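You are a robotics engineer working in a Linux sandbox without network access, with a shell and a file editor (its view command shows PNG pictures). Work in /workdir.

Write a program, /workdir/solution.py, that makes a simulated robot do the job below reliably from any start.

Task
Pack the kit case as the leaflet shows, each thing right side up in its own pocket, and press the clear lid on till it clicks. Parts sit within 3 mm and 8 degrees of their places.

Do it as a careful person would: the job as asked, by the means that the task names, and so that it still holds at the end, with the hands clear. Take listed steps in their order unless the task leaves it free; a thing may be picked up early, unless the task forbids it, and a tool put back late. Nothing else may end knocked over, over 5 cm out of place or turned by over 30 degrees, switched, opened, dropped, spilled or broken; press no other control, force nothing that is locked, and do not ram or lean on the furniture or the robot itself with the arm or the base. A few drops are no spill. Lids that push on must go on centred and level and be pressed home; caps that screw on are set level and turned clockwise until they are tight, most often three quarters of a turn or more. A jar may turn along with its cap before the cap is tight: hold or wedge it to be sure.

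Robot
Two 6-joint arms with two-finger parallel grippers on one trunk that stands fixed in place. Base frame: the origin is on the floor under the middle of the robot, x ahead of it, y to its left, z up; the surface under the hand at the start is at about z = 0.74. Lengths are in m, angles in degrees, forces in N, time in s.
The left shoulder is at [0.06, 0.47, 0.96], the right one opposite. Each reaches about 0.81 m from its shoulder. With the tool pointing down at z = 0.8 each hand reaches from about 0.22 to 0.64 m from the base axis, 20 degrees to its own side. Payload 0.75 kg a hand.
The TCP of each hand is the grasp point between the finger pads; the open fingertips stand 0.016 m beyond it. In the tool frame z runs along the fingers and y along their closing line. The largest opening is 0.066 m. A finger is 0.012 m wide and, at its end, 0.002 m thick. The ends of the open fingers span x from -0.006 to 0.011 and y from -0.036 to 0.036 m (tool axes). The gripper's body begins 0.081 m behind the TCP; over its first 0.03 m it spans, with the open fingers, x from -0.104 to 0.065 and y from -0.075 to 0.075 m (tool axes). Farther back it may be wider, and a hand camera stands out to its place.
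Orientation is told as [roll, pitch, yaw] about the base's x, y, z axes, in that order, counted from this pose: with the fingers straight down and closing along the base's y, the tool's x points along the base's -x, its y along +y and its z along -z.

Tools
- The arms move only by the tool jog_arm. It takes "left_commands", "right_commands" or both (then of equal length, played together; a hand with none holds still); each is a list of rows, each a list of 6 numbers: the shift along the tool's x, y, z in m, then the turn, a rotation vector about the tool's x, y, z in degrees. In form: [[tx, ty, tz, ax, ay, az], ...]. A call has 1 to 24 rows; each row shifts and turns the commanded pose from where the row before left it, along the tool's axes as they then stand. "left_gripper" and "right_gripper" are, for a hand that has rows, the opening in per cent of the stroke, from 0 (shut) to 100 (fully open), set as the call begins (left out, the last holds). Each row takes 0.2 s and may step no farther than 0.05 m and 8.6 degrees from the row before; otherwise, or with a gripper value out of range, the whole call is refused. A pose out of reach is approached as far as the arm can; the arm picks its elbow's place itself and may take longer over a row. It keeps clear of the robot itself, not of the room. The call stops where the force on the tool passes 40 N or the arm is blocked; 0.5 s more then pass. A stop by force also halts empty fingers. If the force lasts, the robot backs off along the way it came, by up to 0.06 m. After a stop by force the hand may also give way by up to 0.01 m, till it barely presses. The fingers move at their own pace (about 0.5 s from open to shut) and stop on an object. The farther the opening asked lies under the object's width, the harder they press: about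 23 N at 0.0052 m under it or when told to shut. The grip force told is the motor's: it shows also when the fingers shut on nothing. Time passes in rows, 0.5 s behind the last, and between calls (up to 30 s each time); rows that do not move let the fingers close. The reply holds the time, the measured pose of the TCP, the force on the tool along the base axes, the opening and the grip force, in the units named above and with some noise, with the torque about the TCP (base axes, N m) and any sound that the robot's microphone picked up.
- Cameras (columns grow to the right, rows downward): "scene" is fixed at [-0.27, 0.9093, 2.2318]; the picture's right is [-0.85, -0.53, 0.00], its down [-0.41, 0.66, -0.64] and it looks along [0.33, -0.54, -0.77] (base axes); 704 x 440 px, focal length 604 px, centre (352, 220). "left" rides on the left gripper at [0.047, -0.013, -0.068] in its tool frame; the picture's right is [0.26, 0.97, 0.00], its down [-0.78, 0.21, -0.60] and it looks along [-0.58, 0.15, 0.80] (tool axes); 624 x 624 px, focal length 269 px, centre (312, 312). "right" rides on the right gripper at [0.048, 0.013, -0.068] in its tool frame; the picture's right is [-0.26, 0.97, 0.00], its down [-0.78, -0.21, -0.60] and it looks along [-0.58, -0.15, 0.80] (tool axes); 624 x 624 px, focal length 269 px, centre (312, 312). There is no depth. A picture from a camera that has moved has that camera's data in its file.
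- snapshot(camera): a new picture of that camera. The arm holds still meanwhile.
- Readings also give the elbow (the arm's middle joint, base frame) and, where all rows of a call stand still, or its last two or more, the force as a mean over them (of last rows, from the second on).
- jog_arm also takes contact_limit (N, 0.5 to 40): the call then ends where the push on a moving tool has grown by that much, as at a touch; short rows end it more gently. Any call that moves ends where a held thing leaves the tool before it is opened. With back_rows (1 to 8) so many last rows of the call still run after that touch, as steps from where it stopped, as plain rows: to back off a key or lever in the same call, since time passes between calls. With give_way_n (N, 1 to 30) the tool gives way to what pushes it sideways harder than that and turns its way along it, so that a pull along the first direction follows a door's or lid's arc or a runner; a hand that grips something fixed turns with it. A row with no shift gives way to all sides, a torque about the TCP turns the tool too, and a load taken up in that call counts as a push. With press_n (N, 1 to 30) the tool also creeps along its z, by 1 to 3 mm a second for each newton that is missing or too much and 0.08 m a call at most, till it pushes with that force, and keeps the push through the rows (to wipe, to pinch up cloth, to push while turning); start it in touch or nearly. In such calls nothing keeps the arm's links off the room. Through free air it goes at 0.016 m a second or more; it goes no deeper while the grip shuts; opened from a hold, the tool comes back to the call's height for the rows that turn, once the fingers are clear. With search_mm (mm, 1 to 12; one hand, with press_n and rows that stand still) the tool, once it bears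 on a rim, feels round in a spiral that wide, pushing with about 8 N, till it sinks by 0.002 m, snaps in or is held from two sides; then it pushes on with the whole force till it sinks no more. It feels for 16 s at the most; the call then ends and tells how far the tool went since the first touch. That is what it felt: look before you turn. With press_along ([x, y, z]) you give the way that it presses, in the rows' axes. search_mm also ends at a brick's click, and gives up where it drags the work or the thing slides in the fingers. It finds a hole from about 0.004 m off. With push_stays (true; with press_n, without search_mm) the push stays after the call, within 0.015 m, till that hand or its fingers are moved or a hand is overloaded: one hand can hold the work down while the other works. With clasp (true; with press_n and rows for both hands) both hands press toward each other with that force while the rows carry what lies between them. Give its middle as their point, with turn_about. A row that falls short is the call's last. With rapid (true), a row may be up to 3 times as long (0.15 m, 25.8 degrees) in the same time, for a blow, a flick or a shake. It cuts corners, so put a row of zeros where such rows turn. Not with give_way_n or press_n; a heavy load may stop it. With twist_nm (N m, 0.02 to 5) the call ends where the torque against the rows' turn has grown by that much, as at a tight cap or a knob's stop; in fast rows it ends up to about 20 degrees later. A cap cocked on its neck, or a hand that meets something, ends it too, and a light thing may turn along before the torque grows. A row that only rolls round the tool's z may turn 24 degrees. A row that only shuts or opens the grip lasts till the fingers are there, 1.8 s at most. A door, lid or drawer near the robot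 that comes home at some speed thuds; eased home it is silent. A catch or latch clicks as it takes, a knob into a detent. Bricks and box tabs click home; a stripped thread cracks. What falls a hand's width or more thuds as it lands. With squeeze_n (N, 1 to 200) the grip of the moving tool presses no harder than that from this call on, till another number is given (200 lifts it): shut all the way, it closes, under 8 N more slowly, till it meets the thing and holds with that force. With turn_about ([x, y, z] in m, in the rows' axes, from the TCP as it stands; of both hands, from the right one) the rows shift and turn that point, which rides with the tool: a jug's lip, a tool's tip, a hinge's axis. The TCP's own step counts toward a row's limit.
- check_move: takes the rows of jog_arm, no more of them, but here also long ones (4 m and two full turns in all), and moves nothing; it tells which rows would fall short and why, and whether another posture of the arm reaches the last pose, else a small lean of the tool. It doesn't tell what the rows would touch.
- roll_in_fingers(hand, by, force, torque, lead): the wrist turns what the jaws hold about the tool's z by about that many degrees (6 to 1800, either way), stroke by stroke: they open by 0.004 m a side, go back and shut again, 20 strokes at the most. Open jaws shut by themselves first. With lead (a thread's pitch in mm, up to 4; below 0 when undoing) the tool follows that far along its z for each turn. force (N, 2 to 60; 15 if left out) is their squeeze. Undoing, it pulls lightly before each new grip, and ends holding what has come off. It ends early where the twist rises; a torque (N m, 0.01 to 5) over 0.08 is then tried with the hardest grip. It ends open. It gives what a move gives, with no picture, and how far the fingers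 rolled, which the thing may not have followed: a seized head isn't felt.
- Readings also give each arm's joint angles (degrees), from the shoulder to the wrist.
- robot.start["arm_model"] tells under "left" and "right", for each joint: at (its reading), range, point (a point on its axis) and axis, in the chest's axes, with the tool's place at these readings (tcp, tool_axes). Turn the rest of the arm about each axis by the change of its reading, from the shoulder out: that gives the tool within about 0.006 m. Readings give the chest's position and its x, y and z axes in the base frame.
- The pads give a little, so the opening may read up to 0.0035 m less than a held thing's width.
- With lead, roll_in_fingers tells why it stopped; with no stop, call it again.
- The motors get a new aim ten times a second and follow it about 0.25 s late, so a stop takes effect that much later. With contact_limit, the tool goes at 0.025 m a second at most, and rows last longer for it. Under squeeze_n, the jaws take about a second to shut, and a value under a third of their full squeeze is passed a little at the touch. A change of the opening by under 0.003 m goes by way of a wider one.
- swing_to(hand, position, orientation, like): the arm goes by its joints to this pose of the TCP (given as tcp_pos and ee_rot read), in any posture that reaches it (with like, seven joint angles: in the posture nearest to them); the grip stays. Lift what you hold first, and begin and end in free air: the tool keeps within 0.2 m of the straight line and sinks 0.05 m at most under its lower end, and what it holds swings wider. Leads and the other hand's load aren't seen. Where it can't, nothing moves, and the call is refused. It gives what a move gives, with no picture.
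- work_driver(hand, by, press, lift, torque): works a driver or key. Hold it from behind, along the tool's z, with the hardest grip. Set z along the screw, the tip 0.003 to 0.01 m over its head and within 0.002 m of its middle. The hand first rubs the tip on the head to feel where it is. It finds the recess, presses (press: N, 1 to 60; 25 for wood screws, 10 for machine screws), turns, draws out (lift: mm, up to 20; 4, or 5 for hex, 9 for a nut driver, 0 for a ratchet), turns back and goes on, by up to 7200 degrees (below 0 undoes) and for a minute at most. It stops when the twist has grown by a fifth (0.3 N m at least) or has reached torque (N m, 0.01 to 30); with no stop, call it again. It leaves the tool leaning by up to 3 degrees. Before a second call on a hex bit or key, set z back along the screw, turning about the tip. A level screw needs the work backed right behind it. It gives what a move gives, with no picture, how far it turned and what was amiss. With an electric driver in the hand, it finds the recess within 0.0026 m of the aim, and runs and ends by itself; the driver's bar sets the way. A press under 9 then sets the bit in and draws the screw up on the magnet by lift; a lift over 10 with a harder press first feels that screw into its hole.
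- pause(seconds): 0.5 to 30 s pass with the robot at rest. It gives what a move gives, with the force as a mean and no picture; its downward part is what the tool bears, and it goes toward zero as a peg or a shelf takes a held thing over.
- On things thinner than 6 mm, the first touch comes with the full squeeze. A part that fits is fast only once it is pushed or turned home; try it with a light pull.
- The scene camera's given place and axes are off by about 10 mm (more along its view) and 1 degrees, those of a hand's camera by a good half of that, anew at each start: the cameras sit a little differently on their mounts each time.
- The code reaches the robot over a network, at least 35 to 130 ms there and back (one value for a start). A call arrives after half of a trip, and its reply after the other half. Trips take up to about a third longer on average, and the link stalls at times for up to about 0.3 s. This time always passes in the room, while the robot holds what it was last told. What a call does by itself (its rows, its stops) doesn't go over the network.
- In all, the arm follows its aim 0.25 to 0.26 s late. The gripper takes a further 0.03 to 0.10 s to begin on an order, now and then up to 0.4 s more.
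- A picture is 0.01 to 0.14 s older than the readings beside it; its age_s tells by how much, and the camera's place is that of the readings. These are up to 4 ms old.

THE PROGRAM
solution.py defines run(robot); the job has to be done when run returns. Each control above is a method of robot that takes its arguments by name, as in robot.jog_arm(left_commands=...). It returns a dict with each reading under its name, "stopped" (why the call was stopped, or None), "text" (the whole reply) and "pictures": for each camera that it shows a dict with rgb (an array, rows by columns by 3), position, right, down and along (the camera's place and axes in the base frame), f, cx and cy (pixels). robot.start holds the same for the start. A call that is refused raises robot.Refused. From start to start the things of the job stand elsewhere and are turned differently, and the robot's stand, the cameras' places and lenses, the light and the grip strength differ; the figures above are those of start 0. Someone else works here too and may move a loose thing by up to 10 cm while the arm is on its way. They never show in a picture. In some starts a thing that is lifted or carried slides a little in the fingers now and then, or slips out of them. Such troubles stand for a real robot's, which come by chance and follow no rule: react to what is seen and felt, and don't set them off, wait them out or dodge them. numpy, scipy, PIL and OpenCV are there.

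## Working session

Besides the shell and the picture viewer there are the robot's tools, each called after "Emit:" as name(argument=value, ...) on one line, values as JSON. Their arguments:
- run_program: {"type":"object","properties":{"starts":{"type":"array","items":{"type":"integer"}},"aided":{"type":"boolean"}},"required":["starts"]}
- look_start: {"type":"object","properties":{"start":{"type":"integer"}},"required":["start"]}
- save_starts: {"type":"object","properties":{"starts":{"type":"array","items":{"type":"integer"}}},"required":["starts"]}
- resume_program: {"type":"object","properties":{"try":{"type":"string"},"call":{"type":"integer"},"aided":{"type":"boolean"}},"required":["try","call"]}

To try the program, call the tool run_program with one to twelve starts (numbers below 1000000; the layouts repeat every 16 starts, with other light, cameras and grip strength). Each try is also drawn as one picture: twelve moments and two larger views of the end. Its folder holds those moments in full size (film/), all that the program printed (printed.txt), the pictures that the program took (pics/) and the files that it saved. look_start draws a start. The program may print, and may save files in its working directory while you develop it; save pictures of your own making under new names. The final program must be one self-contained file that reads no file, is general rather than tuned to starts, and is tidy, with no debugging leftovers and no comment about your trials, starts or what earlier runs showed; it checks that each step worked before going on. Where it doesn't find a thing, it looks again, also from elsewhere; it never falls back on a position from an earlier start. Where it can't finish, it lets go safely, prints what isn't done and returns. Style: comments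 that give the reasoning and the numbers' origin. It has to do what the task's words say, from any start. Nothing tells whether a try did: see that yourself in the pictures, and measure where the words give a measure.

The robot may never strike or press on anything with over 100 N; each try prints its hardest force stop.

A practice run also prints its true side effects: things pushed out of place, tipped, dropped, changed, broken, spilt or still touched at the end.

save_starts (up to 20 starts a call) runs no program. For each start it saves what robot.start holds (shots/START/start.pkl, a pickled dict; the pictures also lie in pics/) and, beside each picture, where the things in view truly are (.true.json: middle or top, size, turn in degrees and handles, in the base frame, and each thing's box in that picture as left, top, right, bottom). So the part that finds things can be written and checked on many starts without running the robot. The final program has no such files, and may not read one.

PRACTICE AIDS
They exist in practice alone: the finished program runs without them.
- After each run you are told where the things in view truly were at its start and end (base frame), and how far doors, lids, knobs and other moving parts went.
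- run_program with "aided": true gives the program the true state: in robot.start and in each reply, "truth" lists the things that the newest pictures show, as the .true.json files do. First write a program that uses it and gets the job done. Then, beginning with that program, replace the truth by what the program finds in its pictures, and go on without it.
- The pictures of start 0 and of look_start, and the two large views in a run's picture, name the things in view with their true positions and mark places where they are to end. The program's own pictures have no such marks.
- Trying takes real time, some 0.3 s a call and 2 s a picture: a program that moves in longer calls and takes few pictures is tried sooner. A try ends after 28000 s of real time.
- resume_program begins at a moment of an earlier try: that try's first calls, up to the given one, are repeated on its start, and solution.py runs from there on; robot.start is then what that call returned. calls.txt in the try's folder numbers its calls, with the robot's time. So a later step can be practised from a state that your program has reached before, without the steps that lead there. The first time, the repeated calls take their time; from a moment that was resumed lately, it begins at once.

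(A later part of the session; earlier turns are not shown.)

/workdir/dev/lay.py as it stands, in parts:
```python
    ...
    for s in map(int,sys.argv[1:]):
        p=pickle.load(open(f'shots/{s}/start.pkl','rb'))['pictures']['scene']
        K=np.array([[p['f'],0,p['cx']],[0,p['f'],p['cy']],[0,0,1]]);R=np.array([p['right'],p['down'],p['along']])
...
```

View /tmp/a.png

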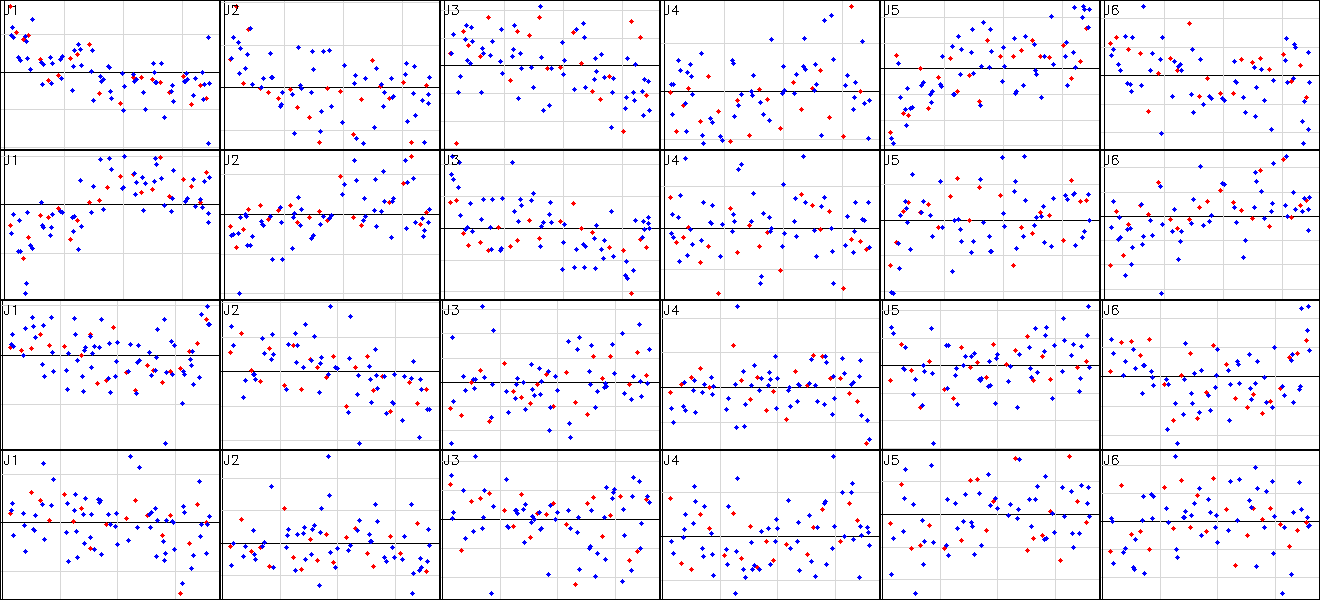

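```bash
mkdir -p /workdir/dev/src; cd /workdir/dev/src; cat > 10_base.py <<'E'
"""Packs the kit case in the leaflet's order and presses its clear lid on.

The pockets leave 0.75 mm a side, while the arms are read some 10 mm and several degrees off.
So each arm is first calibrated against the case, whose pockets make a good target. Then every
part is found, taken, measured in the fingers, lined up over its pocket, set in and checked.
Lengths are in m and angles in radians, unless a comment says otherwise.
"""
import cv2
import numpy as np
from scipy.optimize import least_squares
from scipy.spatial.transform import Rotation

MM = 0.001
DEG = np.pi / 180
TABLE = 0.74  # The world is laid so that the table has this height; calibration takes up the rest.
SIDES = ("left", "right")


class Trouble(Exception):
    """A step did not work; the text says what was seen or felt."""


# ---------------------------------------------------------------- poses

def turn(vector):
    return Rotation.from_rotvec(vector).as_matrix()


def turn_vector(rotation):
    return Rotation.from_matrix(rotation).as_rotvec()


def about_z(angle):
    return turn(np.multiply.outer(angle, [0, 0, 1.0]))


def about_y(angle):
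    return turn(np.multiply.outer(angle, [0, 1.0, 0]))


def pose(position=(0, 0, 0), rotation=np.eye(3)):
    """A 4 x 4 pose, or a stack of them."""
    position = np.asarray(position, float)
    out = np.zeros(np.broadcast_shapes(position.shape[:-1], rotation.shape[:-2]) + (4, 4))
    out[..., :3, :3], out[..., :3, 3], out[..., 3, 3] = rotation, position, 1
    return out


def level_pose(x, y, z, yaw=0.0):
    return pose([x, y, z], about_z(yaw))


def raised(place, height):
    return pose([0, 0, height]) @ place


def inverse(place):
    return np.linalg.inv(place)


def carry(place, points):
    """Points given in a pose's own frame, in the frame that the pose stands in."""
    return np.asarray(points) @ np.swapaxes(place[..., :3, :3], -1, -2) + place[..., None, :3, 3]


def small_move(six):
    return pose(six[:3], turn(six[3:]))


def difference(a, b):
    """The shift and turn, in a's axes, that lead from pose a to pose b."""
    step = inverse(a) @ b
    return np.r_[step[:3, 3], turn_vector(step[:3, :3])]


def yaw_of(place):
    return np.arctan2(place[1, 0], place[0, 0])


def wrapped(angle, period=2 * np.pi):
    return (angle + period / 2) % period - period / 2


FINGERS_DOWN = np.diag([-1.0, 1.0, -1.0])


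def hand_rotation(heading, tilt):
    """The fingers close along a level line; the camera looks, and the tips lean, toward heading."""
    return about_z(heading) @ about_y(-tilt) @ FINGERS_DOWN


# ---------------------------------------------------------------- the arm's geometry
# Links and joint ranges as robot.start["arm_model"] gives them; the ranges are kept some degrees
# short, the elbow short of straight (11 degrees) and the wrist's pitch short of its singularity.

SHOULDER = {"left": np.array([0.06, 0.47, 0.96]), "right": np.array([0.06, -0.47, 0.96])}
UPPER_ARM, FOREARM, HAND = np.array([0.06, 0, 0.3]), 0.3, 0.2
JOINTS_LOW = np.array([-165, -95, 24, -165, 14, -171]) * DEG
JOINTS_HIGH = np.array([165, 67, 168, 165, 121, 171]) * DEG


def chain(side, q):
    """The tool's pose, and each joint's axis and a point on it."""
    swung = about_z(q[0])
    upper = swung @ about_y(q[1])
    fore = upper @ about_y(q[2])
    rolled = fore @ about_z(q[3])
    hand = rolled @ about_y(q[4])
    elbow = SHOULDER[side] + upper @ UPPER_ARM
    wrist = elbow + fore[:, 2] * FOREARM
    axes = np.array([swung[:, 2], swung[:, 1], swung[:, 1], fore[:, 2], rolled[:, 1], hand[:, 2]])
    points = np.array([SHOULDER[side], SHOULDER[side], elbow, wrist, wrist, wrist])
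    return pose(wrist + hand[:, 2] * HAND, hand @ about_z(q[5])), axes, points


def forward(side, q):
    return chain(side, q)[0]


def backward(side, tool):
    """Elbow-up joint angles for a tool pose or a stack of them; too far a pose straightens the elbow."""
    wrist = tool[..., :3, 3] - tool[..., :3, 2] * HAND - SHOULDER[side]
    swing = np.arctan2(wrist[..., 1], wrist[..., 0])
    out, up = np.hypot(wrist[..., 0], wrist[..., 1]), wrist[..., 2]
    span, upper = np.hypot(out, up), np.linalg.norm(UPPER_ARM)
    cosine = np.clip((upper ** 2 + span ** 2 - FOREARM ** 2) / (2 * upper * span), -1, 1)
    lean = np.arctan2(out, up) - np.arccos(cosine)
    fore = np.arctan2(out - upper * np.sin(lean), up - upper * np.cos(lean))
    lift = lean - np.arctan2(UPPER_ARM[0], UPPER_ARM[2])
    m = np.swapaxes(about_z(swing) @ about_y(fore), -1, -2) @ tool[..., :3, :3]
    return np.stack([swing, lift, fore - lift, np.arctan2(m[..., 1, 2], m[..., 0, 2]),
                     np.arccos(np.clip(m[..., 2, 2], -1, 1)), np.arctan2(m[..., 2, 1], -m[..., 2, 0])], -1)


def room_in_joints(q):
    """How far the tightest joint is from its end; below 0 is out of reach."""
    return np.minimum(q - JOINTS_LOW, JOINTS_HIGH - q).min(-1)


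# ---------------------------------------------------------------- the gripper's shape
# Measured in its own and the other hand's camera, in tool axes (mm). A finger's sections from tip
# to root: z, x from and to, and how far its inner and outer face lie beyond half the opening.

FINGER = np.array([(16, -2, 8, 0, 2), (-20, -14, 18, 3, 17), (-35, -19, 22, 4.5, 24),
                   (-53, -26, 28, 6, 28), (-60, -25, 26, 7, 28)]) * MM
TIP = np.array([3, 0, 16]) * MM
BLOCKS = np.array([((-40, 32), (-80, 80), (-105, -75)),      # rail
                   ((-118, -60), (-33, 33), (-142, -93)),    # block on the far side
                   ((43, 67), (-27, 27), (-97, -73)),        # hand camera
                   ((-40, 40), (-40, 40), (-220, -105))]) * MM  # wrist
FULL_GAP = 0.0661


def finger_corners(gap, sign):
    return np.array([(x, sign * (gap / 2 + y), z) for z, x0, x1, y0, y1 in FINGER
                     for x in (x0, x1) for y in (y0, y1)])


def gripper_points(gap):
    """Points all over the gripper, close enough together that no part fits between them."""
    points = []
    for z in np.r_[16:-20:-4, -20:-61:-8] * MM:
        x0, x1, y0, y1 = (np.interp(-z, -FINGER[:, 0], FINGER[:, k]) for k in range(1, 5))
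        points += [(x, sign * (gap / 2 + y), z) for x in np.linspace(x0, x1, 4)
                   for y in (y0, (y0 + y1) / 2, y1) for sign in (-1, 1)]
    for block in BLOCKS:
        xs, ys = (np.linspace(low, high, int((high - low) / 0.012) + 2) for low, high in block[:2])
        points += [(x, y, z) for x in xs for y in ys for z in block[2]
                   if x in (xs[0], xs[-1]) or y in (ys[0], ys[-1])]
    return np.array(points)
E
cat > 20_arm.py <<'E'


# ---------------------------------------------------------------- moving an arm
# A joint sticks until its command leads it by more than its friction, and gravity shifts that dead
# band. Measured by moving to and fro all over the table, in degrees: the band's half width, and
# what each metre of the arm's weighted lever adds to that width and to the band's middle.

FRICTION = np.array([0.16, 0.55, 0.6, 0.14, 0.24, 0.2]) * DEG
FRICTION_PER_LEVER = np.array([0, 0.85, 0, 0, 0, 0]) * DEG
SAG_PER_LEVER = np.array([0, -1.9, -0.8, -4.0, -2.2, 0]) * DEG
STILL = 0.03 * DEG  # Less than the readings resolve: such a joint is left stuck.
ROW_SHIFT, ROW_TURN, CALL_ROWS = 0.048, 8.3 * DEG, 24  # just inside what jog_arm takes


def read_tool(side, reply):
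    rotation = Rotation.from_euler("xyz", reply[side + "_ee_rot"], degrees=True).as_matrix()
    return pose(reply[side + "_tcp_pos"], rotation @ FINGERS_DOWN)


def read_camera(picture):
    axes = np.array([picture["right"], picture["down"], picture["along"]]).T
    return pose(picture["position"], Rotation.from_matrix(axes).as_matrix())


class Arm:
    """One arm, told where to go in true world poses.

    The truth differs from the readings by an offset in each joint, a small move of the arm's
    base and one of the camera on its mount: 18 numbers, which calibration fills in.
    """

    def __init__(self, robot, side):
        self.robot, self.side, self.reply = robot, side, robot.start
        self.read_mount = inverse(read_tool(side, robot.start)) @ read_camera(robot.start["pictures"][side])
        self.errors = np.zeros(18)
        self.command = None       # the pose that the next row starts from; None after a stop
        self.bias = np.zeros(6)   # what the friction model lacks at present, learnt move by move

    def true_pose(self, q, errors=None):
        errors = self.errors if errors is None else errors
        return self._base(errors) @ forward(self.side, q + errors[:6])

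    def camera_pose(self, q, errors=None):
        errors = self.errors if errors is None else errors
        return self.true_pose(q, errors) @ self.read_mount @ small_move(errors[12:])

    def joints_for(self, tool):
        return backward(self.side, inverse(self._base(self.errors)) @ tool) - self.errors[:6]

    def _base(self, errors):
        return pose(SHOULDER[self.side]) @ small_move(errors[6:12]) @ pose(-SHOULDER[self.side])

    @property
    def joints(self):
        return backward(self.side, read_tool(self.side, self.reply))

    @property
    def tool(self):
        return self.true_pose(self.joints)

    @property
    def gap(self):
        return self.reply[self.side + "_finger_gap"]

    def dead_band(self, q):
        """The middle and the half width of the range of leads at which the joints stay stuck."""
        tool, axes, points = chain(self.side, q)
        shoulder, elbow, wrist = points[1], points[2], points[3]
        masses = ((1, 0.6, (shoulder + elbow) / 2), (2, 0.6, (elbow + wrist) / 2),
                  (5, 1.0, (wrist + tool[:3, 3]) / 2))
        lever = sum(mass * -np.cross(axes, centre - points)[:, 2] * (np.arange(6) <= last)
                    for last, mass, centre in masses)
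        return SAG_PER_LEVER * lever + self.bias, FRICTION + FRICTION_PER_LEVER * np.abs(lever)

    def anchor(self):
        """Rows are relative; swing_to sets a known command, here one that holds the arm still."""
        q = self.joints
        self.bias = np.zeros(6)
        target = forward(self.side, q + self.dead_band(q)[0])
        angles = Rotation.from_matrix(target[:3, :3] @ FINGERS_DOWN).as_euler("xyz", degrees=True)
        self.reply = self.robot.swing_to(hand=self.side, position=target[:3, 3].tolist(), orientation=angles.tolist())
        self.command = target

    def send(self, commands, gap=None, **options):
        """Plays joint commands, one a row; returns False where the robot cut them short."""
        rows = []
        for q in commands:
            target = forward(self.side, q)
            step = difference(self.command, target)
            count = int(max(np.linalg.norm(step[:3]) / ROW_SHIFT, np.linalg.norm(step[3:]) / ROW_TURN)) + 1
            part = turn(step[3:] / count)
            shift = step[:3] / count
            for _ in range(count):
                rows.append(np.r_[shift, step[3:] / count / DEG].tolist())
                shift = part.T @ shift
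            self.command = target
        if gap is not None:
            options[self.side + "_gripper"] = float(np.clip(100 * gap / FULL_GAP, 0, 100))
        for first in range(0, len(rows), CALL_ROWS):
            self.reply = self.robot.jog_arm(**{self.side + "_commands": rows[first:first + CALL_ROWS]}, **options)
            if self.reply["stopped"] or "out of reach" in self.reply["text"]:
                self.command = None
                return False
        return True

    def follow(self, path, gap=None, free=True, **options):
        """Leads each joint along the path by the edge of its dead band, then eases it to the middle.

        In free air, what is left of the error teaches the bias.
        """
        if self.command is None:
            self.anchor()
        start = self.joints
        at, way, commands = start, np.zeros(6), []
        for q in path:
            moving = np.abs(q - at) > STILL
            way, at = np.where(moving, np.sign(q - at), way), np.where(moving, q, at)
            middle, width = self.dead_band(q)
            commands.append(q + middle + way * width)
        if not self.send(commands + [commands[-1], path[-1] + middle], gap, **options):
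            return False
        if free:
            self.bias += 0.5 * np.clip(path[-1] - self.joints, -0.6 * DEG, 0.6 * DEG)
        return True

    def straight(self, goal, speed=0.02, start=None):
        """Joint angles along a straight line, speed metres a row, the last row a short one."""
        start = self.tool if start is None else start
        step = difference(start, goal)
        count = int(max(np.linalg.norm(step[:3]) / speed, np.linalg.norm(step[3:]) / (7 * DEG))) + 1
        shares = np.arange(1, count + 1) / count
        if count > 1:
            shares = np.r_[shares[:-1], 1 - 0.25 / count, 1]
        path = self.joints_for(np.array([start @ small_move(step * share) for share in shares]))
        if room_in_joints(path).min() < -3 * DEG:
            raise Trouble(f"a short move is out of the {self.side} arm's reach")
        return list(path)

    def go(self, goal, speed=0.02, gap=None, **options):
        return self.follow(self.straight(goal, speed), gap, **options)

    def set_gap(self, gap, **options):
        """Works the fingers alone; two still rows and the call's own wait give them their time."""
        if self.command is None:
            self.anchor()
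        return self.send([backward(self.side, self.command)] * 2, gap, **options)
E
cat > 30_view.py <<'E'


# ---------------------------------------------------------------- pictures

def sample(image, pixels):
    """Values of an image at an array of (column, row) places of two or more dimensions."""
    flat = np.ascontiguousarray(pixels, np.float32).reshape(pixels.shape[0], -1, 2)
    values = cv2.remap(image, flat, None, cv2.INTER_LINEAR, borderValue=0)
    return values.reshape(pixels.shape[:-1] + image.shape[2:])


class View:
    """One picture of a hand camera, with the joint angles that it was taken at."""

    def __init__(self, arm, picture, gap):
        self.arm = arm
        self.joints = backward(arm.side, read_camera(picture) @ inverse(arm.read_mount))
        self.rgb = picture["rgb"]
        self.focal = picture["f"]
        self.centre = np.array([picture["cx"], picture["cy"]]) - 0.5  # pixel middles count from 0
        self.gap = gap
        self.update()

    def update(self):
        """Takes over the arm's latest calibration, and marks what the fingers hide."""
        self.tool, self.camera = self.arm.true_pose(self.joints), self.arm.camera_pose(self.joints)
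        self.open = self.without([carry(self.tool, finger_corners(self.gap, sign)) for sign in (-1, 1)], 6,
                                 np.pad(np.ones(np.subtract(self.rgb.shape[:2], 6), np.uint8), 3))

    def project(self, points):
        """Pixels of world points; those behind the camera land far outside the picture."""
        local = (points - self.camera[:3, 3]) @ self.camera[:3, :3]
        return local[..., :2] / np.maximum(local[..., 2:], 0.004) * self.focal + self.centre

    def without(self, bodies, border, mask=None):
        """The mask of open pixels, less the convex bodies (sets of world points) and a border."""
        mask = (self.open if mask is None else mask).copy()
        for points in bodies:
            ahead = (points - self.camera[:3, 3]) @ self.camera[:3, 2] > 0.004
            if ahead.sum() > 2:
                hull = cv2.convexHull(np.clip(self.project(points[ahead]), -5000, 5000).round().astype(np.int32))
                cv2.fillConvexPoly(mask, hull, 0)
                cv2.polylines(mask, [hull], True, 0, 2 * border + 1)
        return mask

    def from_above(self, image, corner, size, cell, height):
        """The image as it lies on a level plane: columns run along x and rows along y from corner."""
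        lens = np.array([[self.focal, 0, self.centre[0]], [0, self.focal, self.centre[1]], [0, 0, 1]])
        plane = np.c_[[cell, 0, 0], [0, cell, 0], np.r_[corner, height] - self.camera[:3, 3]]
        mapping = lens @ self.camera[:3, :3].T @ plane
        out = cv2.warpPerspective(image, mapping, size, flags=cv2.INTER_LINEAR | cv2.WARP_INVERSE_MAP)
        ahead = np.add.outer(mapping[2, 1] * np.arange(size[1]), mapping[2, 0] * np.arange(size[0])) + mapping[2, 2]
        out[ahead < 0.02] = 0
        return out


def look(arm):
    return View(arm, arm.robot.snapshot(camera=arm.side)["pictures"][arm.side], arm.gap)


# ---------------------------------------------------------------- fitting outlines to edges
# An outline is an array with a row for each point: its place and tangent in the thing's own frame,
# and +1 or -1 where the right or left of the tangent (seen from above) must be the brighter, else 0.

def circle(radius, z, count=32, centre=(0, 0), sign=0):
    angle = np.arange(count) * 2 * np.pi / count
    c, s, one = np.cos(angle), np.sin(angle), np.ones(count)
    return np.c_[centre[0] + radius * c, centre[1] + radius * s, z * one, -s, c, 0 * one, sign * one]


def segment(start, end, count, sign=0):
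    """Points along a straight edge, clear of its two corners."""
    start, run = np.asarray(start, float), np.subtract(end, start)
    places = start + np.outer((np.arange(count) + 1) / (count + 1), run)
    return np.c_[places, np.tile(np.r_[run / np.linalg.norm(run), sign], (count, 1))]


def corners(length, width, z, centre=(0, 0)):
    return np.array([(centre[0] + a * length / 2, centre[1] + b * width / 2, z)
                     for a, b in ((1, -1), (1, 1), (-1, 1), (-1, -1))])


def rectangle(length, width, z, spacing, centre=(0, 0), sign=0):
    points = corners(length, width, z, centre)
    return np.vstack([segment(a, b, max(3, int(np.linalg.norm(b - a) / spacing)), sign)
                      for a, b in zip(points, np.roll(points, -1, 0))])


def find_edges(view, mask, place, outline, reach):
    """Looks reach pixels to either side of each outline point for the best edge.

    Returns for the points in open view: their world places, the image normals, the edges'
    offsets in pixels and their contrast as a share of the brightness there.
    """
    points, tangents = carry(place, outline[:, :3]), outline[:, 3:6] @ place[:3, :3].T
    pixels = view.project(points)
    along = view.project(points + 0.1 * MM * tangents) - pixels
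    along /= np.linalg.norm(along, axis=1, keepdims=True) + 1e-12
    normals = np.c_[-along[:, 1], along[:, 0]]
    seen = sample(mask, pixels[:, None] + normals[:, None] * np.array([-2, 0, 2])[:, None]).min(1) > 0
    points, pixels, along, normals, signs = (a[seen] for a in (points, pixels, along, normals, outline[:, 6]))
    if not seen.any():
        return points, normals, np.zeros(0), np.zeros(0)
    steps = np.arange(-reach - 2, reach + 2.01, 0.5)
    line = pixels[:, None] + normals[:, None] * steps[:, None]
    profile = sum(sample(view.rgb, line + k * along[:, None]).astype(float) for k in (-1, 0, 1)) / 3
    rise = profile[:, 4:] + profile[:, 3:-1] - profile[:, 1:-3] - profile[:, :-4]
    step = np.where(signs[:, None] == 0, np.sqrt((rise ** 2).mean(2)), signs[:, None] * rise.mean(2)) / 2
    step = np.maximum(step, 0) * (sample(mask, line[:, 2:-2]) > 0)
    steps = steps[2:-2]
    peak = (step[:, 1:-1] >= step[:, :-2]) & (step[:, 1:-1] > step[:, 2:])
    best = (step[:, 1:-1] * peak * np.exp(-0.5 * (steps[1:-1] / reach) ** 2)).argmax(1) + 1
    rows = np.arange(len(best))
    before, top, after = (step[rows, best + k] for k in (-1, 0, 1))
    offsets = steps[best] + 0.25 * (after - before) / np.maximum(2 * top - before - after, 1e-6)
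    contrast = top * peak[rows, best - 1] / (profile[rows, best + 2].mean(1) + 25)
    return points, normals, np.clip(offsets, -reach - 1, reach + 1), contrast


class Fit:
    """Moves a thing's pose until its outline lies on the edges in one or more views.

    outline_from(eye) gives the outline as seen from a place in the thing's frame. doubt holds the
    expected error of the first guess, three shifts and three turns in the thing's axes; 0 holds
    one fast. reaches are the search widths in pixels, from coarse to fine.
    """

    def __init__(self, views, masks, outline_from, guess, doubt, reaches, least_contrast=0.06):
        self.place = guess
        prior = 1 / np.maximum(doubt, 1e-7) ** 2
        for reach in reaches:
            slopes, offsets, contrast = self._measure(views, masks, outline_from, reach)
            clear = np.clip(contrast / least_contrast - 1, 0, 1)
            so_far, move = difference(guess, self.place), np.zeros(6)
            noise = max(0.4, reach / 4)
            for spread in (2, 1.4, 1, 1):  # ever less patience with edges that belong to other things
                weights = clear / (1 + ((offsets - slopes @ move) / (spread * noise)) ** 2) ** 2 / noise ** 2
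                self.information = slopes.T @ (slopes * weights[:, None])
                move = np.linalg.solve(self.information + np.diag(prior),
                                       slopes.T @ (weights * offsets) - prior * so_far)
            self.place = self.place @ small_move(move)
        self.seen = len(offsets)
        self.hits = int(((np.abs(offsets - slopes @ move) < 1.0) & (contrast > least_contrast)).sum())
        self.share = self.hits / max(self.seen, 1)

    def _measure(self, views, masks, outline_from, reach):
        found = []
        for view, mask in zip(views, masks):
            outline = outline_from((inverse(self.place) @ view.camera)[:3, 3])
            points, normals, offsets, contrast = find_edges(view, mask, self.place, outline, reach)
            local = (points - view.camera[:3, 3]) @ view.camera[:3, :3]
            pull = np.c_[normals, -(normals * local[:, :2]).sum(1) / local[:, 2]] * view.focal / local[:, 2:]
            pull = pull @ view.camera[:3, :3].T @ self.place[:3, :3]
            found.append((np.c_[pull, np.cross(carry(inverse(self.place), points), pull)], offsets, contrast))
        return (np.concatenate(column) for column in zip(*found))
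E
```

```text
(no output)
```

```bash
cd /workdir/dev/src; cat > 40_case.py <<'E'


# ---------------------------------------------------------------- the case
# Its frame has the origin in the middle of the foam's top, x along the long side and y toward the
# row of boxes. Sizes (mm) were measured from many calibrated pictures of the empty case.

FOAM, TRAY = (260 * MM, 170 * MM), (268 * MM, 178 * MM)
FOAM_TOP, TRAY_RIM, POCKET_DEPTH = TABLE + 22 * MM, TABLE + 12 * MM, 12 * MM
PLAY = 0.72 * MM  # between a part and its pocket, a side


class Kind:
    """A sort of part: a block of length x width x height, or with no width a round one."""

    def __init__(self, name, length, width, height):
        self.name, self.round = name, width is None
        self.length, self.width, self.height = length * MM, (width or length) * MM, height * MM


RED, BROWN, BLUE = (Kind(colour + " switch box", 72, 20, 23) for colour in ("red", "brown", "blue"))
PACK = Kind("controller pack", 40, 26, 23)
TIN = Kind("cable tin", 50, None, 24)
SEAT = Kind("ball seat", 44, None, 22)
BALL = Kind("ball", 34, None, 34)
LUBE = Kind("lube pot", 28, None, 28)
VIAL = Kind("screw vial", 19, None, 40)
KNOB = Kind("knob", 22, None, 22)
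LEG = Kind("tenting leg", 16, None, 34)


class Pocket:
    def __init__(self, kind, x, y, yaw=0.0):
        self.kind, self.filled = kind, False
        self.place = level_pose(x * MM, y * MM, 0, yaw)

    def outline(self):
        """The pocket's lip in the case's frame: dark inside, bright foam outside."""
        kind = self.kind
        lip = (circle(kind.length / 2 + PLAY, 0, sign=1) if kind.round else
               rectangle(kind.length + 2 * PLAY, kind.width + 2 * PLAY, 0, 4 * MM, sign=1))
        return np.c_[carry(self.place, lip[:, :3]), lip[:, 3:6] @ self.place[:3, :3].T, lip[:, 6]]


class Case:
    def __init__(self):
        self.place = None
        # In the leaflet's order: its steps 2, 3 and 4.
        self.pockets = [Pocket(RED, -85.35, 60.25), Pocket(BROWN, 0, 60.25), Pocket(BLUE, 85.35, 60.25),
                        Pocket(TIN, 6.0, 0), Pocket(SEAT, -52.2, 0), Pocket(BALL, -102.4, 0),
                        Pocket(PACK, 62.2, 0, 90 * DEG), Pocket(PACK, 104.4, 0, 90 * DEG),
                        Pocket(LUBE, 106.4, -60.2), Pocket(VIAL, 71.3, -60.2),
                        *(Pocket(KNOB, x, -60.2) for x in (39.15, 7.0)),
                        *(Pocket(LEG, x, -60.2) for x in (-24.1, -52.2, -80.3, -108.4))]

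    def outline(self):
        return np.vstack([rectangle(*FOAM, 0, 5 * MM, sign=-1)]
                         + [pocket.outline() for pocket in self.pockets if not pocket.filled])

    def fit(self, view, guess, doubt, reaches, mask=None):
        outline = self.outline()
        return Fit([view], [view.open if mask is None else mask], lambda eye: outline, guess, doubt, reaches)

    def _pattern(self, yaw, cell, size):
        """Bright foam, dark empty pockets and dark tray from above, and where the pattern counts."""
        grid = (np.indices((size, size)).T - (size - 1) / 2) * cell
        local = np.dstack([grid, np.zeros((size, size))]) @ about_z(yaw)
        beyond = (np.abs(local[..., :2]) - np.array(FOAM) / 2).max(2)
        pattern, counts = np.where(beyond < 0, 1, -1).astype(np.float32), beyond < 5 * MM
        for pocket in self.pockets:
            own, kind = carry(inverse(pocket.place), local)[..., :2], pocket.kind
            out = (np.linalg.norm(own, axis=2) - kind.length / 2 if kind.round else
                   (np.abs(own) - [kind.length / 2, kind.width / 2]).max(2))
            pattern[out < 0] = -1
            counts &= (out > 3 * MM) | (not pocket.filled)
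        return (pattern - pattern[counts].mean()) * counts

    def search(self, view, mask=None):
        """Finds the case anywhere in a view, by its pattern and then by its edges; else None."""
        cell, size, corner = 3 * MM, 113, np.array([0.0, -0.7])
        grey = np.log(view.rgb.mean(2, dtype=np.float32) + 15)
        top = view.from_above(grey, corner, (330, 440), cell, FOAM_TOP)
        seen = view.from_above((view.open if mask is None else mask).astype(np.float32), corner, (330, 440), cell, FOAM_TOP) > 0.99
        around = cv2.blur(top * seen, (25, 25)) / (cv2.blur(seen.astype(np.float32), (25, 25)) + 1e-3)
        relief = np.clip(top - around, -0.2, 0.2) * seen
        matches = []
        for yaw in np.arange(0, 360, 4) * DEG:
            _, score, _, at = cv2.minMaxLoc(cv2.matchTemplate(relief, self._pattern(yaw, cell, size), cv2.TM_CCORR))
            matches.append((score, *(corner + (np.array(at) + (size - 1) / 2) * cell), yaw))
        fits = [self.fit(view, level_pose(x, y, FOAM_TOP, yaw), ROUGH_CASE, (9, 7, 5, 4, 3, 2, 2), mask)
                for _, x, y, yaw in sorted(matches, reverse=True)[:4]]
        best = max(fits, key=lambda fit: fit.hits)
        return best if best.hits > 80 and best.share > 0.6 else None


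# The task gives some millimetres and up to 6 degrees for an arm that is not calibrated.
ROUGH_CASE = np.array([0.015, 0.015, 0.015, 0.08, 0.08, 0.08])
ERROR_SIZES = np.repeat([2 * DEG, 2 * DEG, 5 * MM, 0.5 * DEG, 6 * MM, 0.5 * DEG], 3)


class Calibration:
    """Solves for both arms' errors and the case's place from sightings of the case."""

    def __init__(self, arms):
        self.arms, self.sightings = arms, []

    def add(self, view, fit):
        """Keeps where the case lies from the camera, weighted by how well the picture tells it."""
        floor = np.diag(np.repeat([0.1 * MM, 0.03 * DEG], 3) ** 2)  # the readings' own steadiness
        spread = np.linalg.inv(fit.information + np.diag(1 / ROUGH_CASE ** 2)) + floor
        self.sightings.append((view.arm, view.joints, inverse(view.camera) @ fit.place,
                               np.linalg.cholesky(np.linalg.inv(spread)).T))

    def solve(self, case):
        """Updates the arms and the case; returns each sighting's misfit in its own sigmas."""
        def errors_of(arm, values):
            return values[:18] if arm.side == "left" else values[18:36]

        def misfits(values):
            place = level_pose(*values[36:38], FOAM_TOP, values[38])
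            return np.array([weight @ difference(arm.camera_pose(q, errors_of(arm, values)) @ seen, place)
                             for arm, q, seen, weight in self.sightings])

        start = np.r_[self.arms["left"].errors, self.arms["right"].errors, case.place[:2, 3], yaw_of(case.place)]
        values = least_squares(lambda v: np.r_[misfits(v).ravel(), v[:36] / np.tile(ERROR_SIZES, 2)], start,
                               x_scale=0.01, ftol=1e-4).x
        for arm in self.arms.values():
            arm.errors = errors_of(arm, values)
        case.place = level_pose(*values[36:38], FOAM_TOP, values[38])
        return np.sqrt((misfits(values) ** 2).mean(1))
E
cd /workdir; cat > dev/rec.py <<'E'


# ---- development only: keeps every view and reply
import pickle, time, sys, traceback
LOG = {'views': [], 'moves': [], 'notes': []}
_look = look
def look(arm, *a, **k):
    v = _look(arm, *a, **k)
    LOG['views'].append(dict(tag=sys._getframe(1).f_code.co_name, side=arm.side, joints=v.joints, gap=v.gap, errors=arm.errors.copy(),
        mount=arm.read_mount, png=cv2.imencode('.png', v.rgb)[1], time=arm.reply['time'], state=STATE()))
    v.index = len(LOG['views']) - 1
    return v
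STATE = lambda: None
_follow = Arm.follow
def follow(self, path, *a, **k):
    q0 = self.joints; b = self.bias.copy()
    r = _follow(self, path, *a, **k)
    LOG['moves'].append(dict(side=self.side, q0=q0, want=path[-1], got=self.joints, n=len(path), bias=b, time=self.reply['time'], ok=r,
        force=self.reply[self.side + '_force'], gap=self.gap, by=sys._getframe(2).f_code.co_name))
    if not r: note('STOP', self.reply['stopped'], self.reply['text'][:300])
    return r
Arm.follow = follow
_notes = open('notes.txt', 'w')
def note(*a):
    print(*[np.round(x, 2).tolist() if isinstance(x, (np.ndarray, float)) else x for x in a], file=_notes, flush=True)
def dump():
    pickle.dump(LOG, open('log.pkl', 'wb'))
E
cat > dev/e7.py <<'E'

def swing(arm, q, gap=None):
    start = arm.joints
    count = int(max(np.abs(q - start).max() / (7 * DEG), np.linalg.norm(forward(arm.side, q)[:3, 3] - forward(arm.side, start)[:3, 3]) / 0.035)) + 1
    return arm.follow([start + (q - start) * k / count for k in range(1, count + 1)], gap)

def rest_pose(side):
    return pose([0.30, SHOULDER[side][1] * 1.1, 1.02], hand_rotation(0, 0))

def calibration_poses(arm, case, view, count):
    """Postures far apart from one another that all show the case well."""
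    rng, tries = np.random.default_rng(0), 3000
    centre = case.place[:3, 3]
    spot = np.c_[centre[:2] + rng.uniform(-0.25, 0.25, (tries, 2)), rng.uniform(0.87, 1.03, tries)]
    out = spot - SHOULDER[arm.side]
    heading = np.arctan2(out[:, 1], out[:, 0]) + rng.uniform(-110, 110, tries) * DEG
    tools = pose(spot, hand_rotation(heading, rng.uniform(-30, 25, tries) * DEG) @ turn(np.outer(rng.uniform(-25, 25, tries) * DEG, [1, 0, 0])))
    joints = arm.joints_for(tools)
    cameras = tools @ inverse(view.tool) @ view.camera
    local = carry(inverse(cameras), carry(case.place, case.outline()[::6, :3]))
    shown = (sample(view.open, local[..., :2] / np.maximum(local[..., 2:], 0.004) * view.focal + view.centre) > 0).mean(1)
    body = carry(tools, gripper_points(0)[::5])
    far_edge = carry(case.place, corners(*TRAY, 0))[:, 0].max()
    sight = cameras[:, :3, 3] - centre
    badness = np.linalg.norm(sight, axis=1) ** 2 / sight[:, 2]
    good = np.flatnonzero((room_in_joints(joints) > 8 * DEG) & (shown > 0.8) & (body[..., 2].min(1) > TABLE + 0.11) & (body[..., 0].max(1) < far_edge + 0.05))
    good = good[np.argsort(badness[good])[:max(60, len(good) // 2)]]
    chosen = [arm.joints]
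    for _ in range(count):
        apart = np.linalg.norm((joints[good, None] - np.array(chosen)) * [3, 2, 2, 2, 2, 1], axis=2).min(1)
        chosen.append(joints[good[apart.argmax()]])
    note('cands', len(good), badness[good].max())
    return chosen[1:]

def run(robot):
  try:
    arms = {s: Arm(robot, s) for s in SIDES}; case = Case(); cal = Calibration(arms)
    LOG['truth'] = robot.start.get('truth')
    def sight(arm):
        view = look(arm); t = time.process_time()
        fit = case.fit(view, case.place, ROUGH_CASE, (9, 7, 5, 4, 3, 2, 2)) if case.place is not None else None
        how = 'fit'
        if fit is None or fit.share < .6 or fit.hits < 80: fit = case.search(view); how = 'search'
        if fit is None: note(arm.side, view.index, 'no case'); return view
        if case.place is None: case.place = fit.place
        d = difference(case.place, fit.place)
        cal.add(view, fit); m = cal.solve(case)
        note(arm.side, view.index, how, fit.hits, fit.share, d[:3] * 1e3, d[3:] / DEG, 'misfit', m[-1], m.max(), 'cpu', time.process_time() - t)
        return view
    swing(arms['left'], arms['left'].joints_for(rest_pose('left')), 0.002)
    for side, sg in (('right', -1), ('left', 1)):
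        arm = arms[side]
        swing(arm, arm.joints_for(pose([.38, sg * .1, 1.0], hand_rotation(-sg * 45 * DEG, -10 * DEG))), 0.002)
        view = sight(arm); view.update()
        todo = calibration_poses(arm, case, view, 10)
        while todo:
            k = int(np.argmin([np.abs(q - arm.joints).max() for q in todo])); swing(arm, todo.pop(k)); sight(arm)
        for x, y, hd, tl in [(.5, .08, -30, -5), (.33, .1, -50, -15), (.33, .28, 0, -15), (.52, .3, 0, -5), (.5, .36, -75, -10), (.52, .48, 0, -5), (.36, .48, -70, -15), (.33, .5, 0, -15)]:
            swing(arm, arm.joints_for(pose([x, sg * y, .95], hand_rotation(sg * hd * DEG, tl * DEG))))
            view = look(arm); fit = case.fit(view, case.place, ROUGH_CASE / 5, (4, 3, 2, 2)); d = difference(case.place, fit.place)
            note('  survey', view.index, fit.hits, fit.share, d[:3] * 1e3, d[3:] / DEG)
            if fit.hits > 150 and fit.share > .6: cal.add(view, fit)
        m = cal.solve(case); note('misfits', m)
        swing(arm, arm.joints_for(rest_pose(side)))
    for a in arms.values(): note(a.side, a.errors / np.repeat([DEG, DEG, MM, DEG, MM, DEG], 3))
    note('case', case.place[:3, 3] * 1e3, yaw_of(case.place) / DEG)
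    LOG['errors'] = {s: a.errors for s, a in arms.items()}; LOG['case'] = case.place
  except Exception: note(traceback.format_exc())
  dump()
E
cat > dev/mk.sh <<'E'
cd /workdir; cat dev/src/*.py > dev/lib.py; cat dev/lib.py "$@" > solution.py; python -m py_compile solution.py
E
sh dev/mk.sh dev/rec.py dev/e7.py; cat > dev/t13.py <<'E'
import sys;sys.path.insert(0,'dev')
from lib import *
import pickle,time
class R:pass
for s in range(0,16,2):
    r=R();r.start=pickle.load(open(f'shots/{s}/start.pkl','rb'));a=Arm(r,'right');v=View(a,r.start['pictures']['right'],a.gap);t=time.time()
    f=Case().search(v);print(s,f and (f.hits,round(f.share,2),f.place[:3,3].round(3),round(yaw_of(f.place)/DEG)),time.time()-t)
E
python dev/t13.py
```

```text
0 (567, 0.91, array([ 0.434, -0.085,  0.759]), -90) 1.0707712173461914
2 (448, 0.87, array([ 0.488, -0.047,  0.769]), -168) 1.055452585220337
4 (575, 0.91, array([ 0.432, -0.072,  0.76 ]), -7) 1.0492150783538818
6 (553, 0.92, array([ 0.464, -0.077,  0.755]), -79) 1.0243520736694336
8 (526, 0.9, array([ 0.467, -0.051,  0.759]), -83) 1.0275800228118896
10 (501, 0.74, array([ 0.405, -0.149,  0.747]), -94) 1.0309529304504395
12 (611, 0.89, array([ 0.419, -0.128,  0.748]), -88) 1.0347020626068115
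14 (456, 0.92, array([0.484, 0.001, 0.77 ]), -88) 1.0257174968719482
```

Emit:
run_program(starts=[0,5], aided=true)

```text
start 0: the program ran to its end; ended at 139 s after 83 calls; force stops 0; side effects: none; picture: runs/011_start0/film.png
truly, at the start (base frame, m): kit case middle [0.418, -0.07, 0.751], turned -90.0 degrees; red switch box middle [0.285, -0.137, 0.751], turned 79.0 degrees; brown switch box middle [0.3, -0.511, 0.751], turned 139.0 degrees; blue switch box middle [0.258, -0.433, 0.751], turned -18.0 degrees; white controller pack middle [0.253, -0.218, 0.751], turned 99.0 degrees; white controller pack middle [0.248, -0.316, 0.751], turned 14.0 degrees; purple ball middle [0.453, 0.298, 0.757], turned 108.0 degrees; black ball seat middle [0.568, 0.12, 0.751], turned -10.0 degrees; cable tin middle [0.559, -0.037, 0.752], turned 7.0 degrees; tenting leg middle [0.356, -0.234, 0.757], turned -35.0 degrees; tenting leg middle [0.264, 0.192, 0.757], turned 30.0 degrees; tenting leg middle [0.377, 0.355, 0.757], turned 27.0 degrees; tenting leg middle [0.324, 0.31, 0.757], turned -21.0 degrees; brass knob middle [0.579, 0.031, 0.751], turned 140.0 degrees; brass knob middle [0.398, 0.262, 0.751], turned -60.0 degrees; screw vial middle [0.463, 0.148, 0.76], turned 14.0 degrees
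truly, at the end (base frame, m): kit case middle [0.418, -0.07, 0.751], turned -90.0 degrees; red switch box middle [0.285, -0.137, 0.751], turned 79.0 degrees; brown switch box middle [0.3, -0.511, 0.751], turned 139.0 degrees; blue switch box middle [0.258, -0.433, 0.751], turned -18.0 degrees; white controller pack middle [0.253, -0.218, 0.751], turned 99.0 degrees; white controller pack middle [0.248, -0.316, 0.751], turned 14.0 degrees; black ball seat middle [0.568, 0.12, 0.751], turned -10.0 degrees; cable tin middle [0.559, -0.037, 0.752], turned 7.0 degrees; tenting leg middle [0.356, -0.234, 0.757], turned -35.0 degrees; tenting leg middle [0.264, 0.192, 0.757], turned 30.0 degrees; tenting leg middle [0.377, 0.355, 0.757], turned 27.0 degrees; tenting leg middle [0.324, 0.31, 0.757], turned -21.0 degrees; brass knob middle [0.579, 0.031, 0.751], turned 140.0 degrees; brass knob middle [0.398, 0.262, 0.751], turned -60.0 degrees; screw vial middle [0.463, 0.148, 0.76], turned 14.0 degrees; lube pot middle [0.603, 0.214, 0.754], turned -136.0 degrees

start 5: the program ran to its end; ended at 146 s after 83 calls; force stops 0; side effects: none; picture: runs/011_start5/film.png
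truly, at the start (base frame, m): kit case middle [0.518, -0.197, 0.751], turned 179.0 degrees; red switch box middle [0.327, -0.309, 0.751], turned -85.0 degrees; brown switch box middle [0.401, -0.584, 0.751], turned 94.0 degrees; blue switch box middle [0.456, -0.38, 0.751], turned -98.0 degrees; white controller pack middle [0.397, -0.369, 0.751], turned -157.0 degrees; white controller pack middle [0.336, -0.415, 0.751], turned -104.0 degrees; purple ball middle [0.307, -0.191, 0.757], turned 10.0 degrees; black ball seat middle [0.537, 0.218, 0.751], turned -130.0 degrees; cable tin middle [0.336, 0.157, 0.752], turned 105.0 degrees; tenting leg middle [0.614, 0.046, 0.757], turned -4.0 degrees; tenting leg middle [0.336, -0.107, 0.757], turned -64.0 degrees; tenting leg middle [0.293, -0.142, 0.757], turned 132.0 degrees; tenting leg middle [0.581, 0.057, 0.757], turned -172.0 degrees; brass knob middle [0.489, 0.043, 0.751], turned -76.0 degrees; brass knob middle [0.556, -0.053, 0.751], turned -55.0 degrees; screw vial middle [0.472, -0.006, 0.76], turned -45.0 degrees
truly, at the end (base frame, m): kit case middle [0.518, -0.197, 0.751], turned 179.0 degrees; red switch box middle [0.327, -0.309, 0.751], turned -85.0 degrees; brown switch box middle [0.401, -0.584, 0.751], turned 94.0 degrees; blue switch box middle [0.456, -0.38, 0.751], turned -98.0 degrees; white controller pack middle [0.397, -0.369, 0.751], turned -157.0 degrees; white controller pack middle [0.336, -0.415, 0.751], turned -104.0 degrees; purple ball middle [0.307, -0.191, 0.757], turned 10.0 degrees; black ball seat middle [0.537, 0.218, 0.751], turned -130.0 degrees; cable tin middle [0.336, 0.157, 0.752], turned 105.0 degrees; tenting leg middle [0.614, 0.046, 0.757], turned -4.0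 degrees; tenting leg middle [0.336, -0.107, 0.757], turned -64.0 degrees; tenting leg middle [0.293, -0.142, 0.757], turned 132.0 degrees; tenting leg middle [0.581, 0.057, 0.757], turned -172.0 degrees; brass knob middle [0.489, 0.043, 0.751], turned -76.0 degrees; brass knob middle [0.556, -0.053, 0.751], turned -55.0 degrees; screw vial middle [0.472, -0.006, 0.76], turned -45.0 degrees
```

```bash
cd /workdir; D=$(ls runs | tail -1 | cut -c1-3); cat runs/${D}_start5/notes.txt; tail -4 runs/${D}_start0/notes.txt
```

```text
right 0 search 373 0.88 [0.0, 0.0, 0.0] [-0.0, 0.0, 0.0] misfit 0.05 0.05 cpu 1.09
cands 98 0.41
right 1 fit 585 0.93 [-2.55, -8.9, 1.63] [-0.41, -0.25, -0.29] misfit 0.25 0.58 cpu 0.08
right 2 fit 595 0.92 [-0.65, 10.16, -1.41] [0.4, -0.35, 0.04] misfit 0.13 0.84 cpu 0.09
right 3 fit 639 0.91 [0.2, -0.05, -0.46] [-0.13, -0.08, 0.06] misfit 0.46 0.87 cpu 0.1
right 4 fit 570 0.87 [-0.27, -0.88, 0.03] [-0.03, 0.22, -0.05] misfit 1.38 1.4 cpu 0.11
right 5 fit 623 0.86 [-0.42, -0.01, -0.28] [-0.0, 0.04, -0.1] misfit 1.02 1.64 cpu 0.13
right 6 fit 573 0.91 [-0.59, 0.1, -0.24] [-0.03, 0.05, -0.08] misfit 1.24 1.54 cpu 0.13
right 7 fit 570 0.91 [-0.27, 0.68, 0.11] [0.02, 0.1, -0.05] misfit 1.66 1.66 cpu 0.15
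right 8 fit 570 0.96 [0.24, -0.26, 0.5] [-0.21, -0.1, 0.02] misfit 1.34 1.73 cpu 0.16
right 9 fit 540 0.84 [0.43, 0.08, -0.13] [-0.12, -0.02, 0.04] misfit 1.32 1.9 cpu 0.18
right 10 fit 589 0.87 [0.27, -0.52, 0.31] [-0.03, 0.06, -0.08] misfit 1.67 2.09 cpu 0.2
  survey 11 544 0.91 [-1.63, -1.91, 0.99] [-0.06, -0.06, -0.05]
  survey 12 327 0.87 [0.12, -0.09, 0.79] [-0.29, 0.04, 0.06]
  survey 13 87 0.85 [0.61, 0.75, 2.26] [0.6, 0.38, -0.33]
  survey 14 524 0.91 [0.02, -0.28, -0.24] [-0.08, -0.03, 0.01]
  survey 15 67 0.76 [-0.07, -0.23, -0.18] [-0.24, -0.33, 0.14]
  survey 16 170 0.99 [0.3, -0.32, 0.53] [-0.6, -0.11, 0.09]
  survey 17 119 0.88 [0.46, -0.16, 0.1] [0.03, -0.02, 0.03]
  survey 18 204 1.0 [0.77, 0.18, 0.62] [-0.15, -0.13, 0.13]
misfits [1.72, 1.48, 1.89, 2.74, 1.7, 1.56, 1.58, 2.13, 1.28, 2.93, 1.97, 6.9, 1.71, 1.2, 1.48, 1.18]
left 19 no case
cands 35 0.93
left 20 search 640 0.93 [5.08, 16.05, -18.54] [-0.57, -2.57, -3.13] misfit 0.04 6.9 cpu 1.39
left 21 fit 576 0.92 [-4.77, -3.77, 7.1] [1.01, 2.05, 0.46] misfit 0.11 6.9 cpu 0.38
left 22 fit 447 0.98 [4.18, 1.29, -1.67] [-0.04, 0.38, 0.15] misfit 0.56 6.9 cpu 0.43
left 23 fit 650 0.92 [0.08, 0.34, -0.42] [0.06, 0.15, -0.04] misfit 0.73 6.9 cpu 0.31
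left 24 fit 664 0.91 [-0.32, -0.42, -0.54] [0.04, 0.03, 0.04] misfit 0.73 6.9 cpu 0.33
left 25 fit 664 0.92 [0.04, 0.08, 0.19] [0.05, 0.03, 0.0] misfit 0.46 6.9 cpu 0.34
left 26 fit 639 0.91 [0.14, 0.18, -0.49] [0.01, 0.05, 0.06] misfit 0.92 6.9 cpu 0.35
left 27 fit 535 0.97 [-0.44, -0.24, -0.39] [-0.03, -0.02, 0.04] misfit 0.85 6.9 cpu 0.38
left 28 fit 609 0.91 [0.16, -0.06, 0.68] [0.03, -0.05, -0.0] misfit 1.25 6.9 cpu 0.4
left 29 fit 622 0.94 [-0.2, -0.17, -0.22] [-0.03, -0.04, -0.0] misfit 0.68 6.9 cpu 0.46
  survey 30 367 0.94 [-0.81, 1.12, 0.17] [-0.02, 0.1, -0.07]
  survey 31 96 0.85 [0.1, -0.1, 0.02] [0.38, 0.38, 0.03]
  survey 32 0 0.0 [0.0, 0.0, 0.0] [0.0, 0.0, -0.0]
  survey 33 0 0.0 [0.0, 0.0, 0.0] [0.0, 0.0, -0.0]
  survey 34 59 0.27 [0.02, 0.28, -0.03] [-0.45, 0.07, -0.07]
  survey 35 0 0.0 [0.0, 0.0, 0.0] [0.0, 0.0, -0.0]
  survey 36 32 0.05 [3.16, -0.39, -2.19] [0.33, -0.86, 0.48]
  survey 37 0 0.0 [0.0, 0.0, 0.0] [0.0, 0.0, -0.0]
misfits [1.72, 1.48, 1.89, 2.74, 1.7, 1.56, 1.58, 2.13, 1.28, 2.93, 1.97, 6.9, 1.71, 1.2, 1.48, 1.18, 1.01, 0.95, 0.58, 1.23, 0.98, 1.01, 1.11, 1.11, 1.85, 1.61, 1.68]
left [-1.01, 0.09, -0.11, 2.97, 0.47, -3.79, -0.59, 0.42, 3.87, 0.39, 0.01, -0.06, 1.57, -1.97, -12.96, -0.27, 0.02, -0.29]
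right [-0.53, -0.28, -0.68, 1.34, 2.44, -1.18, 0.59, -0.42, -0.51, 0.32, 0.66, -0.03, -3.32, 0.49, -11.49, 0.53, 0.23, 0.11]
case [514.73, -196.81, 762.0] 178.87
misfits [1.45, 1.71, 0.9, 0.61, 1.52, 1.35, 1.68, 1.1, 1.55, 0.81, 1.47, 4.1, 0.8, 0.91, 1.16, 0.72, 1.16, 1.34, 0.82, 0.88, 0.62, 1.31, 1.32, 1.27, 2.21, 1.84]
left [1.03, -0.15, 0.34, -2.08, 0.28, 1.25, 0.34, 2.53, 1.22, -0.01, -0.09, 0.06, -1.05, 5.12, 7.7, 0.17, -0.29, -0.11]
right [-0.15, -0.19, -0.68, 1.84, -0.62, -0.18, -0.34, -2.53, 0.01, 0.24, 0.58, -0.01, 0.99, -7.44, -3.38, -0.05, -0.24, -0.2]
case [419.96, -67.81, 762.0] -89.58
```

```bash
cd /workdir; cat > dev/ld.py <<'E'
import sys;sys.path.insert(0,'/workdir/dev')
from lib import *
import lib,pickle,glob,time
np.set_printoptions(precision=2,suppress=True,linewidth=200)
class _A(Arm):
    def __init__(s,side,mount,errors): s.side,s.read_mount,s.errors=side,mount,errors
def load(run,start): return pickle.load(open(f'/workdir/runs/{int(run):03d}_start{start}/log.pkl','rb'))
def view(L,i,final=True):
    d=L['views'][i];v=View.__new__(View);v.arm=_A(d['side'],d['mount'],L['errors'][d['side']] if final and 'errors' in L else d['errors'])
    v.joints=d['joints'];v.rgb=cv2.imdecode(d['png'],1);v.focal=269.1;v.centre=np.array([311.5,311.5]);v.gap=d['gap'];v.index=i;v.update();v.d=d;return v
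def sheet(ims,cols,out='/tmp/a.png',size=None):
    if size: ims=[cv2.resize(i,size,interpolation=cv2.INTER_AREA if size[0]<i.shape[1] else cv2.INTER_CUBIC) for i in ims]
    ims=list(ims)+[np.zeros_like(ims[0])]*(-len(ims)%cols)
    cv2.imwrite(out,np.vstack([np.hstack(ims[i:i+cols]) for i in range(0,len(ims),cols)])[...,::-1])
def label(im,t): im=im.copy();cv2.putText(im,str(t),(4,18),0,.6,(255,0,255),2);return im
def masked(v,m=None):
    im=v.rgb.copy();c,_=cv2.findContours(v.open if m is None else m,cv2.RETR_LIST,cv2.CHAIN_APPROX_NONE);cv2.drawContours(im,c,-1,(0,255,0),1);return im
E
python - <<'E'
import sys;sys.path.insert(0,'dev')
from ld import *
L=load(11,5)
sheet([label(masked(view(L,i)),i) for i in (0,11,12,14,17,19,22,31,33)],3,size=(420,420))
M=L['moves'];print(np.array([(m['want']-m['got'])/DEG for m in M]).std(0))
print(np.array([(forward(m['side'],m['got'])-forward(m['side'],m['want']))[:3,3]*1e3 for m in M]).round(0).T)
E
```

```text
[0.13 0.47 1.15 0.09 0.61 0.16]
[[  0.  -2.  -0.  -1.   0.   2.  -1.   1.   0.  -2.  -1.  -0.  -0.  -0.   0.   1.   0.   1.  -2.   1.  -1.   1.  -3.   1.   1.  -1.   1.  -3.   1.   1.  -1.   1.  -1.  -0.  -0.   2.  -0.   3.  -1.
    2.  -2.]
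 [ -0.  -0.   2.  -3.  -0.  -2.   1.  -1.  -1.  -1.   0.  -1.   1.   0.   0.   0.  -1.   1.  -1.   1.   1.  -0.   1.  -0.   1.  -1.   1.   0.  -0.   0.  -0.  -1.   1.   2.   0.  -0.   1.  -0.  -0.
   -1.   1.]
 [  1.   4.  -3.  -8.   5.   5.  -2.  -0.  -1.   2.   4.  -4.  -1.  -2.   0.   2.  -2.   1.  -3.   2.  -2.   1.  -2.   1.  -1.   0.  -3.  -1.   3.  -0.  -1.   3. -10.  -4.  -1.   1.  -0.   2.  -0.
    0.  -2.]]
```

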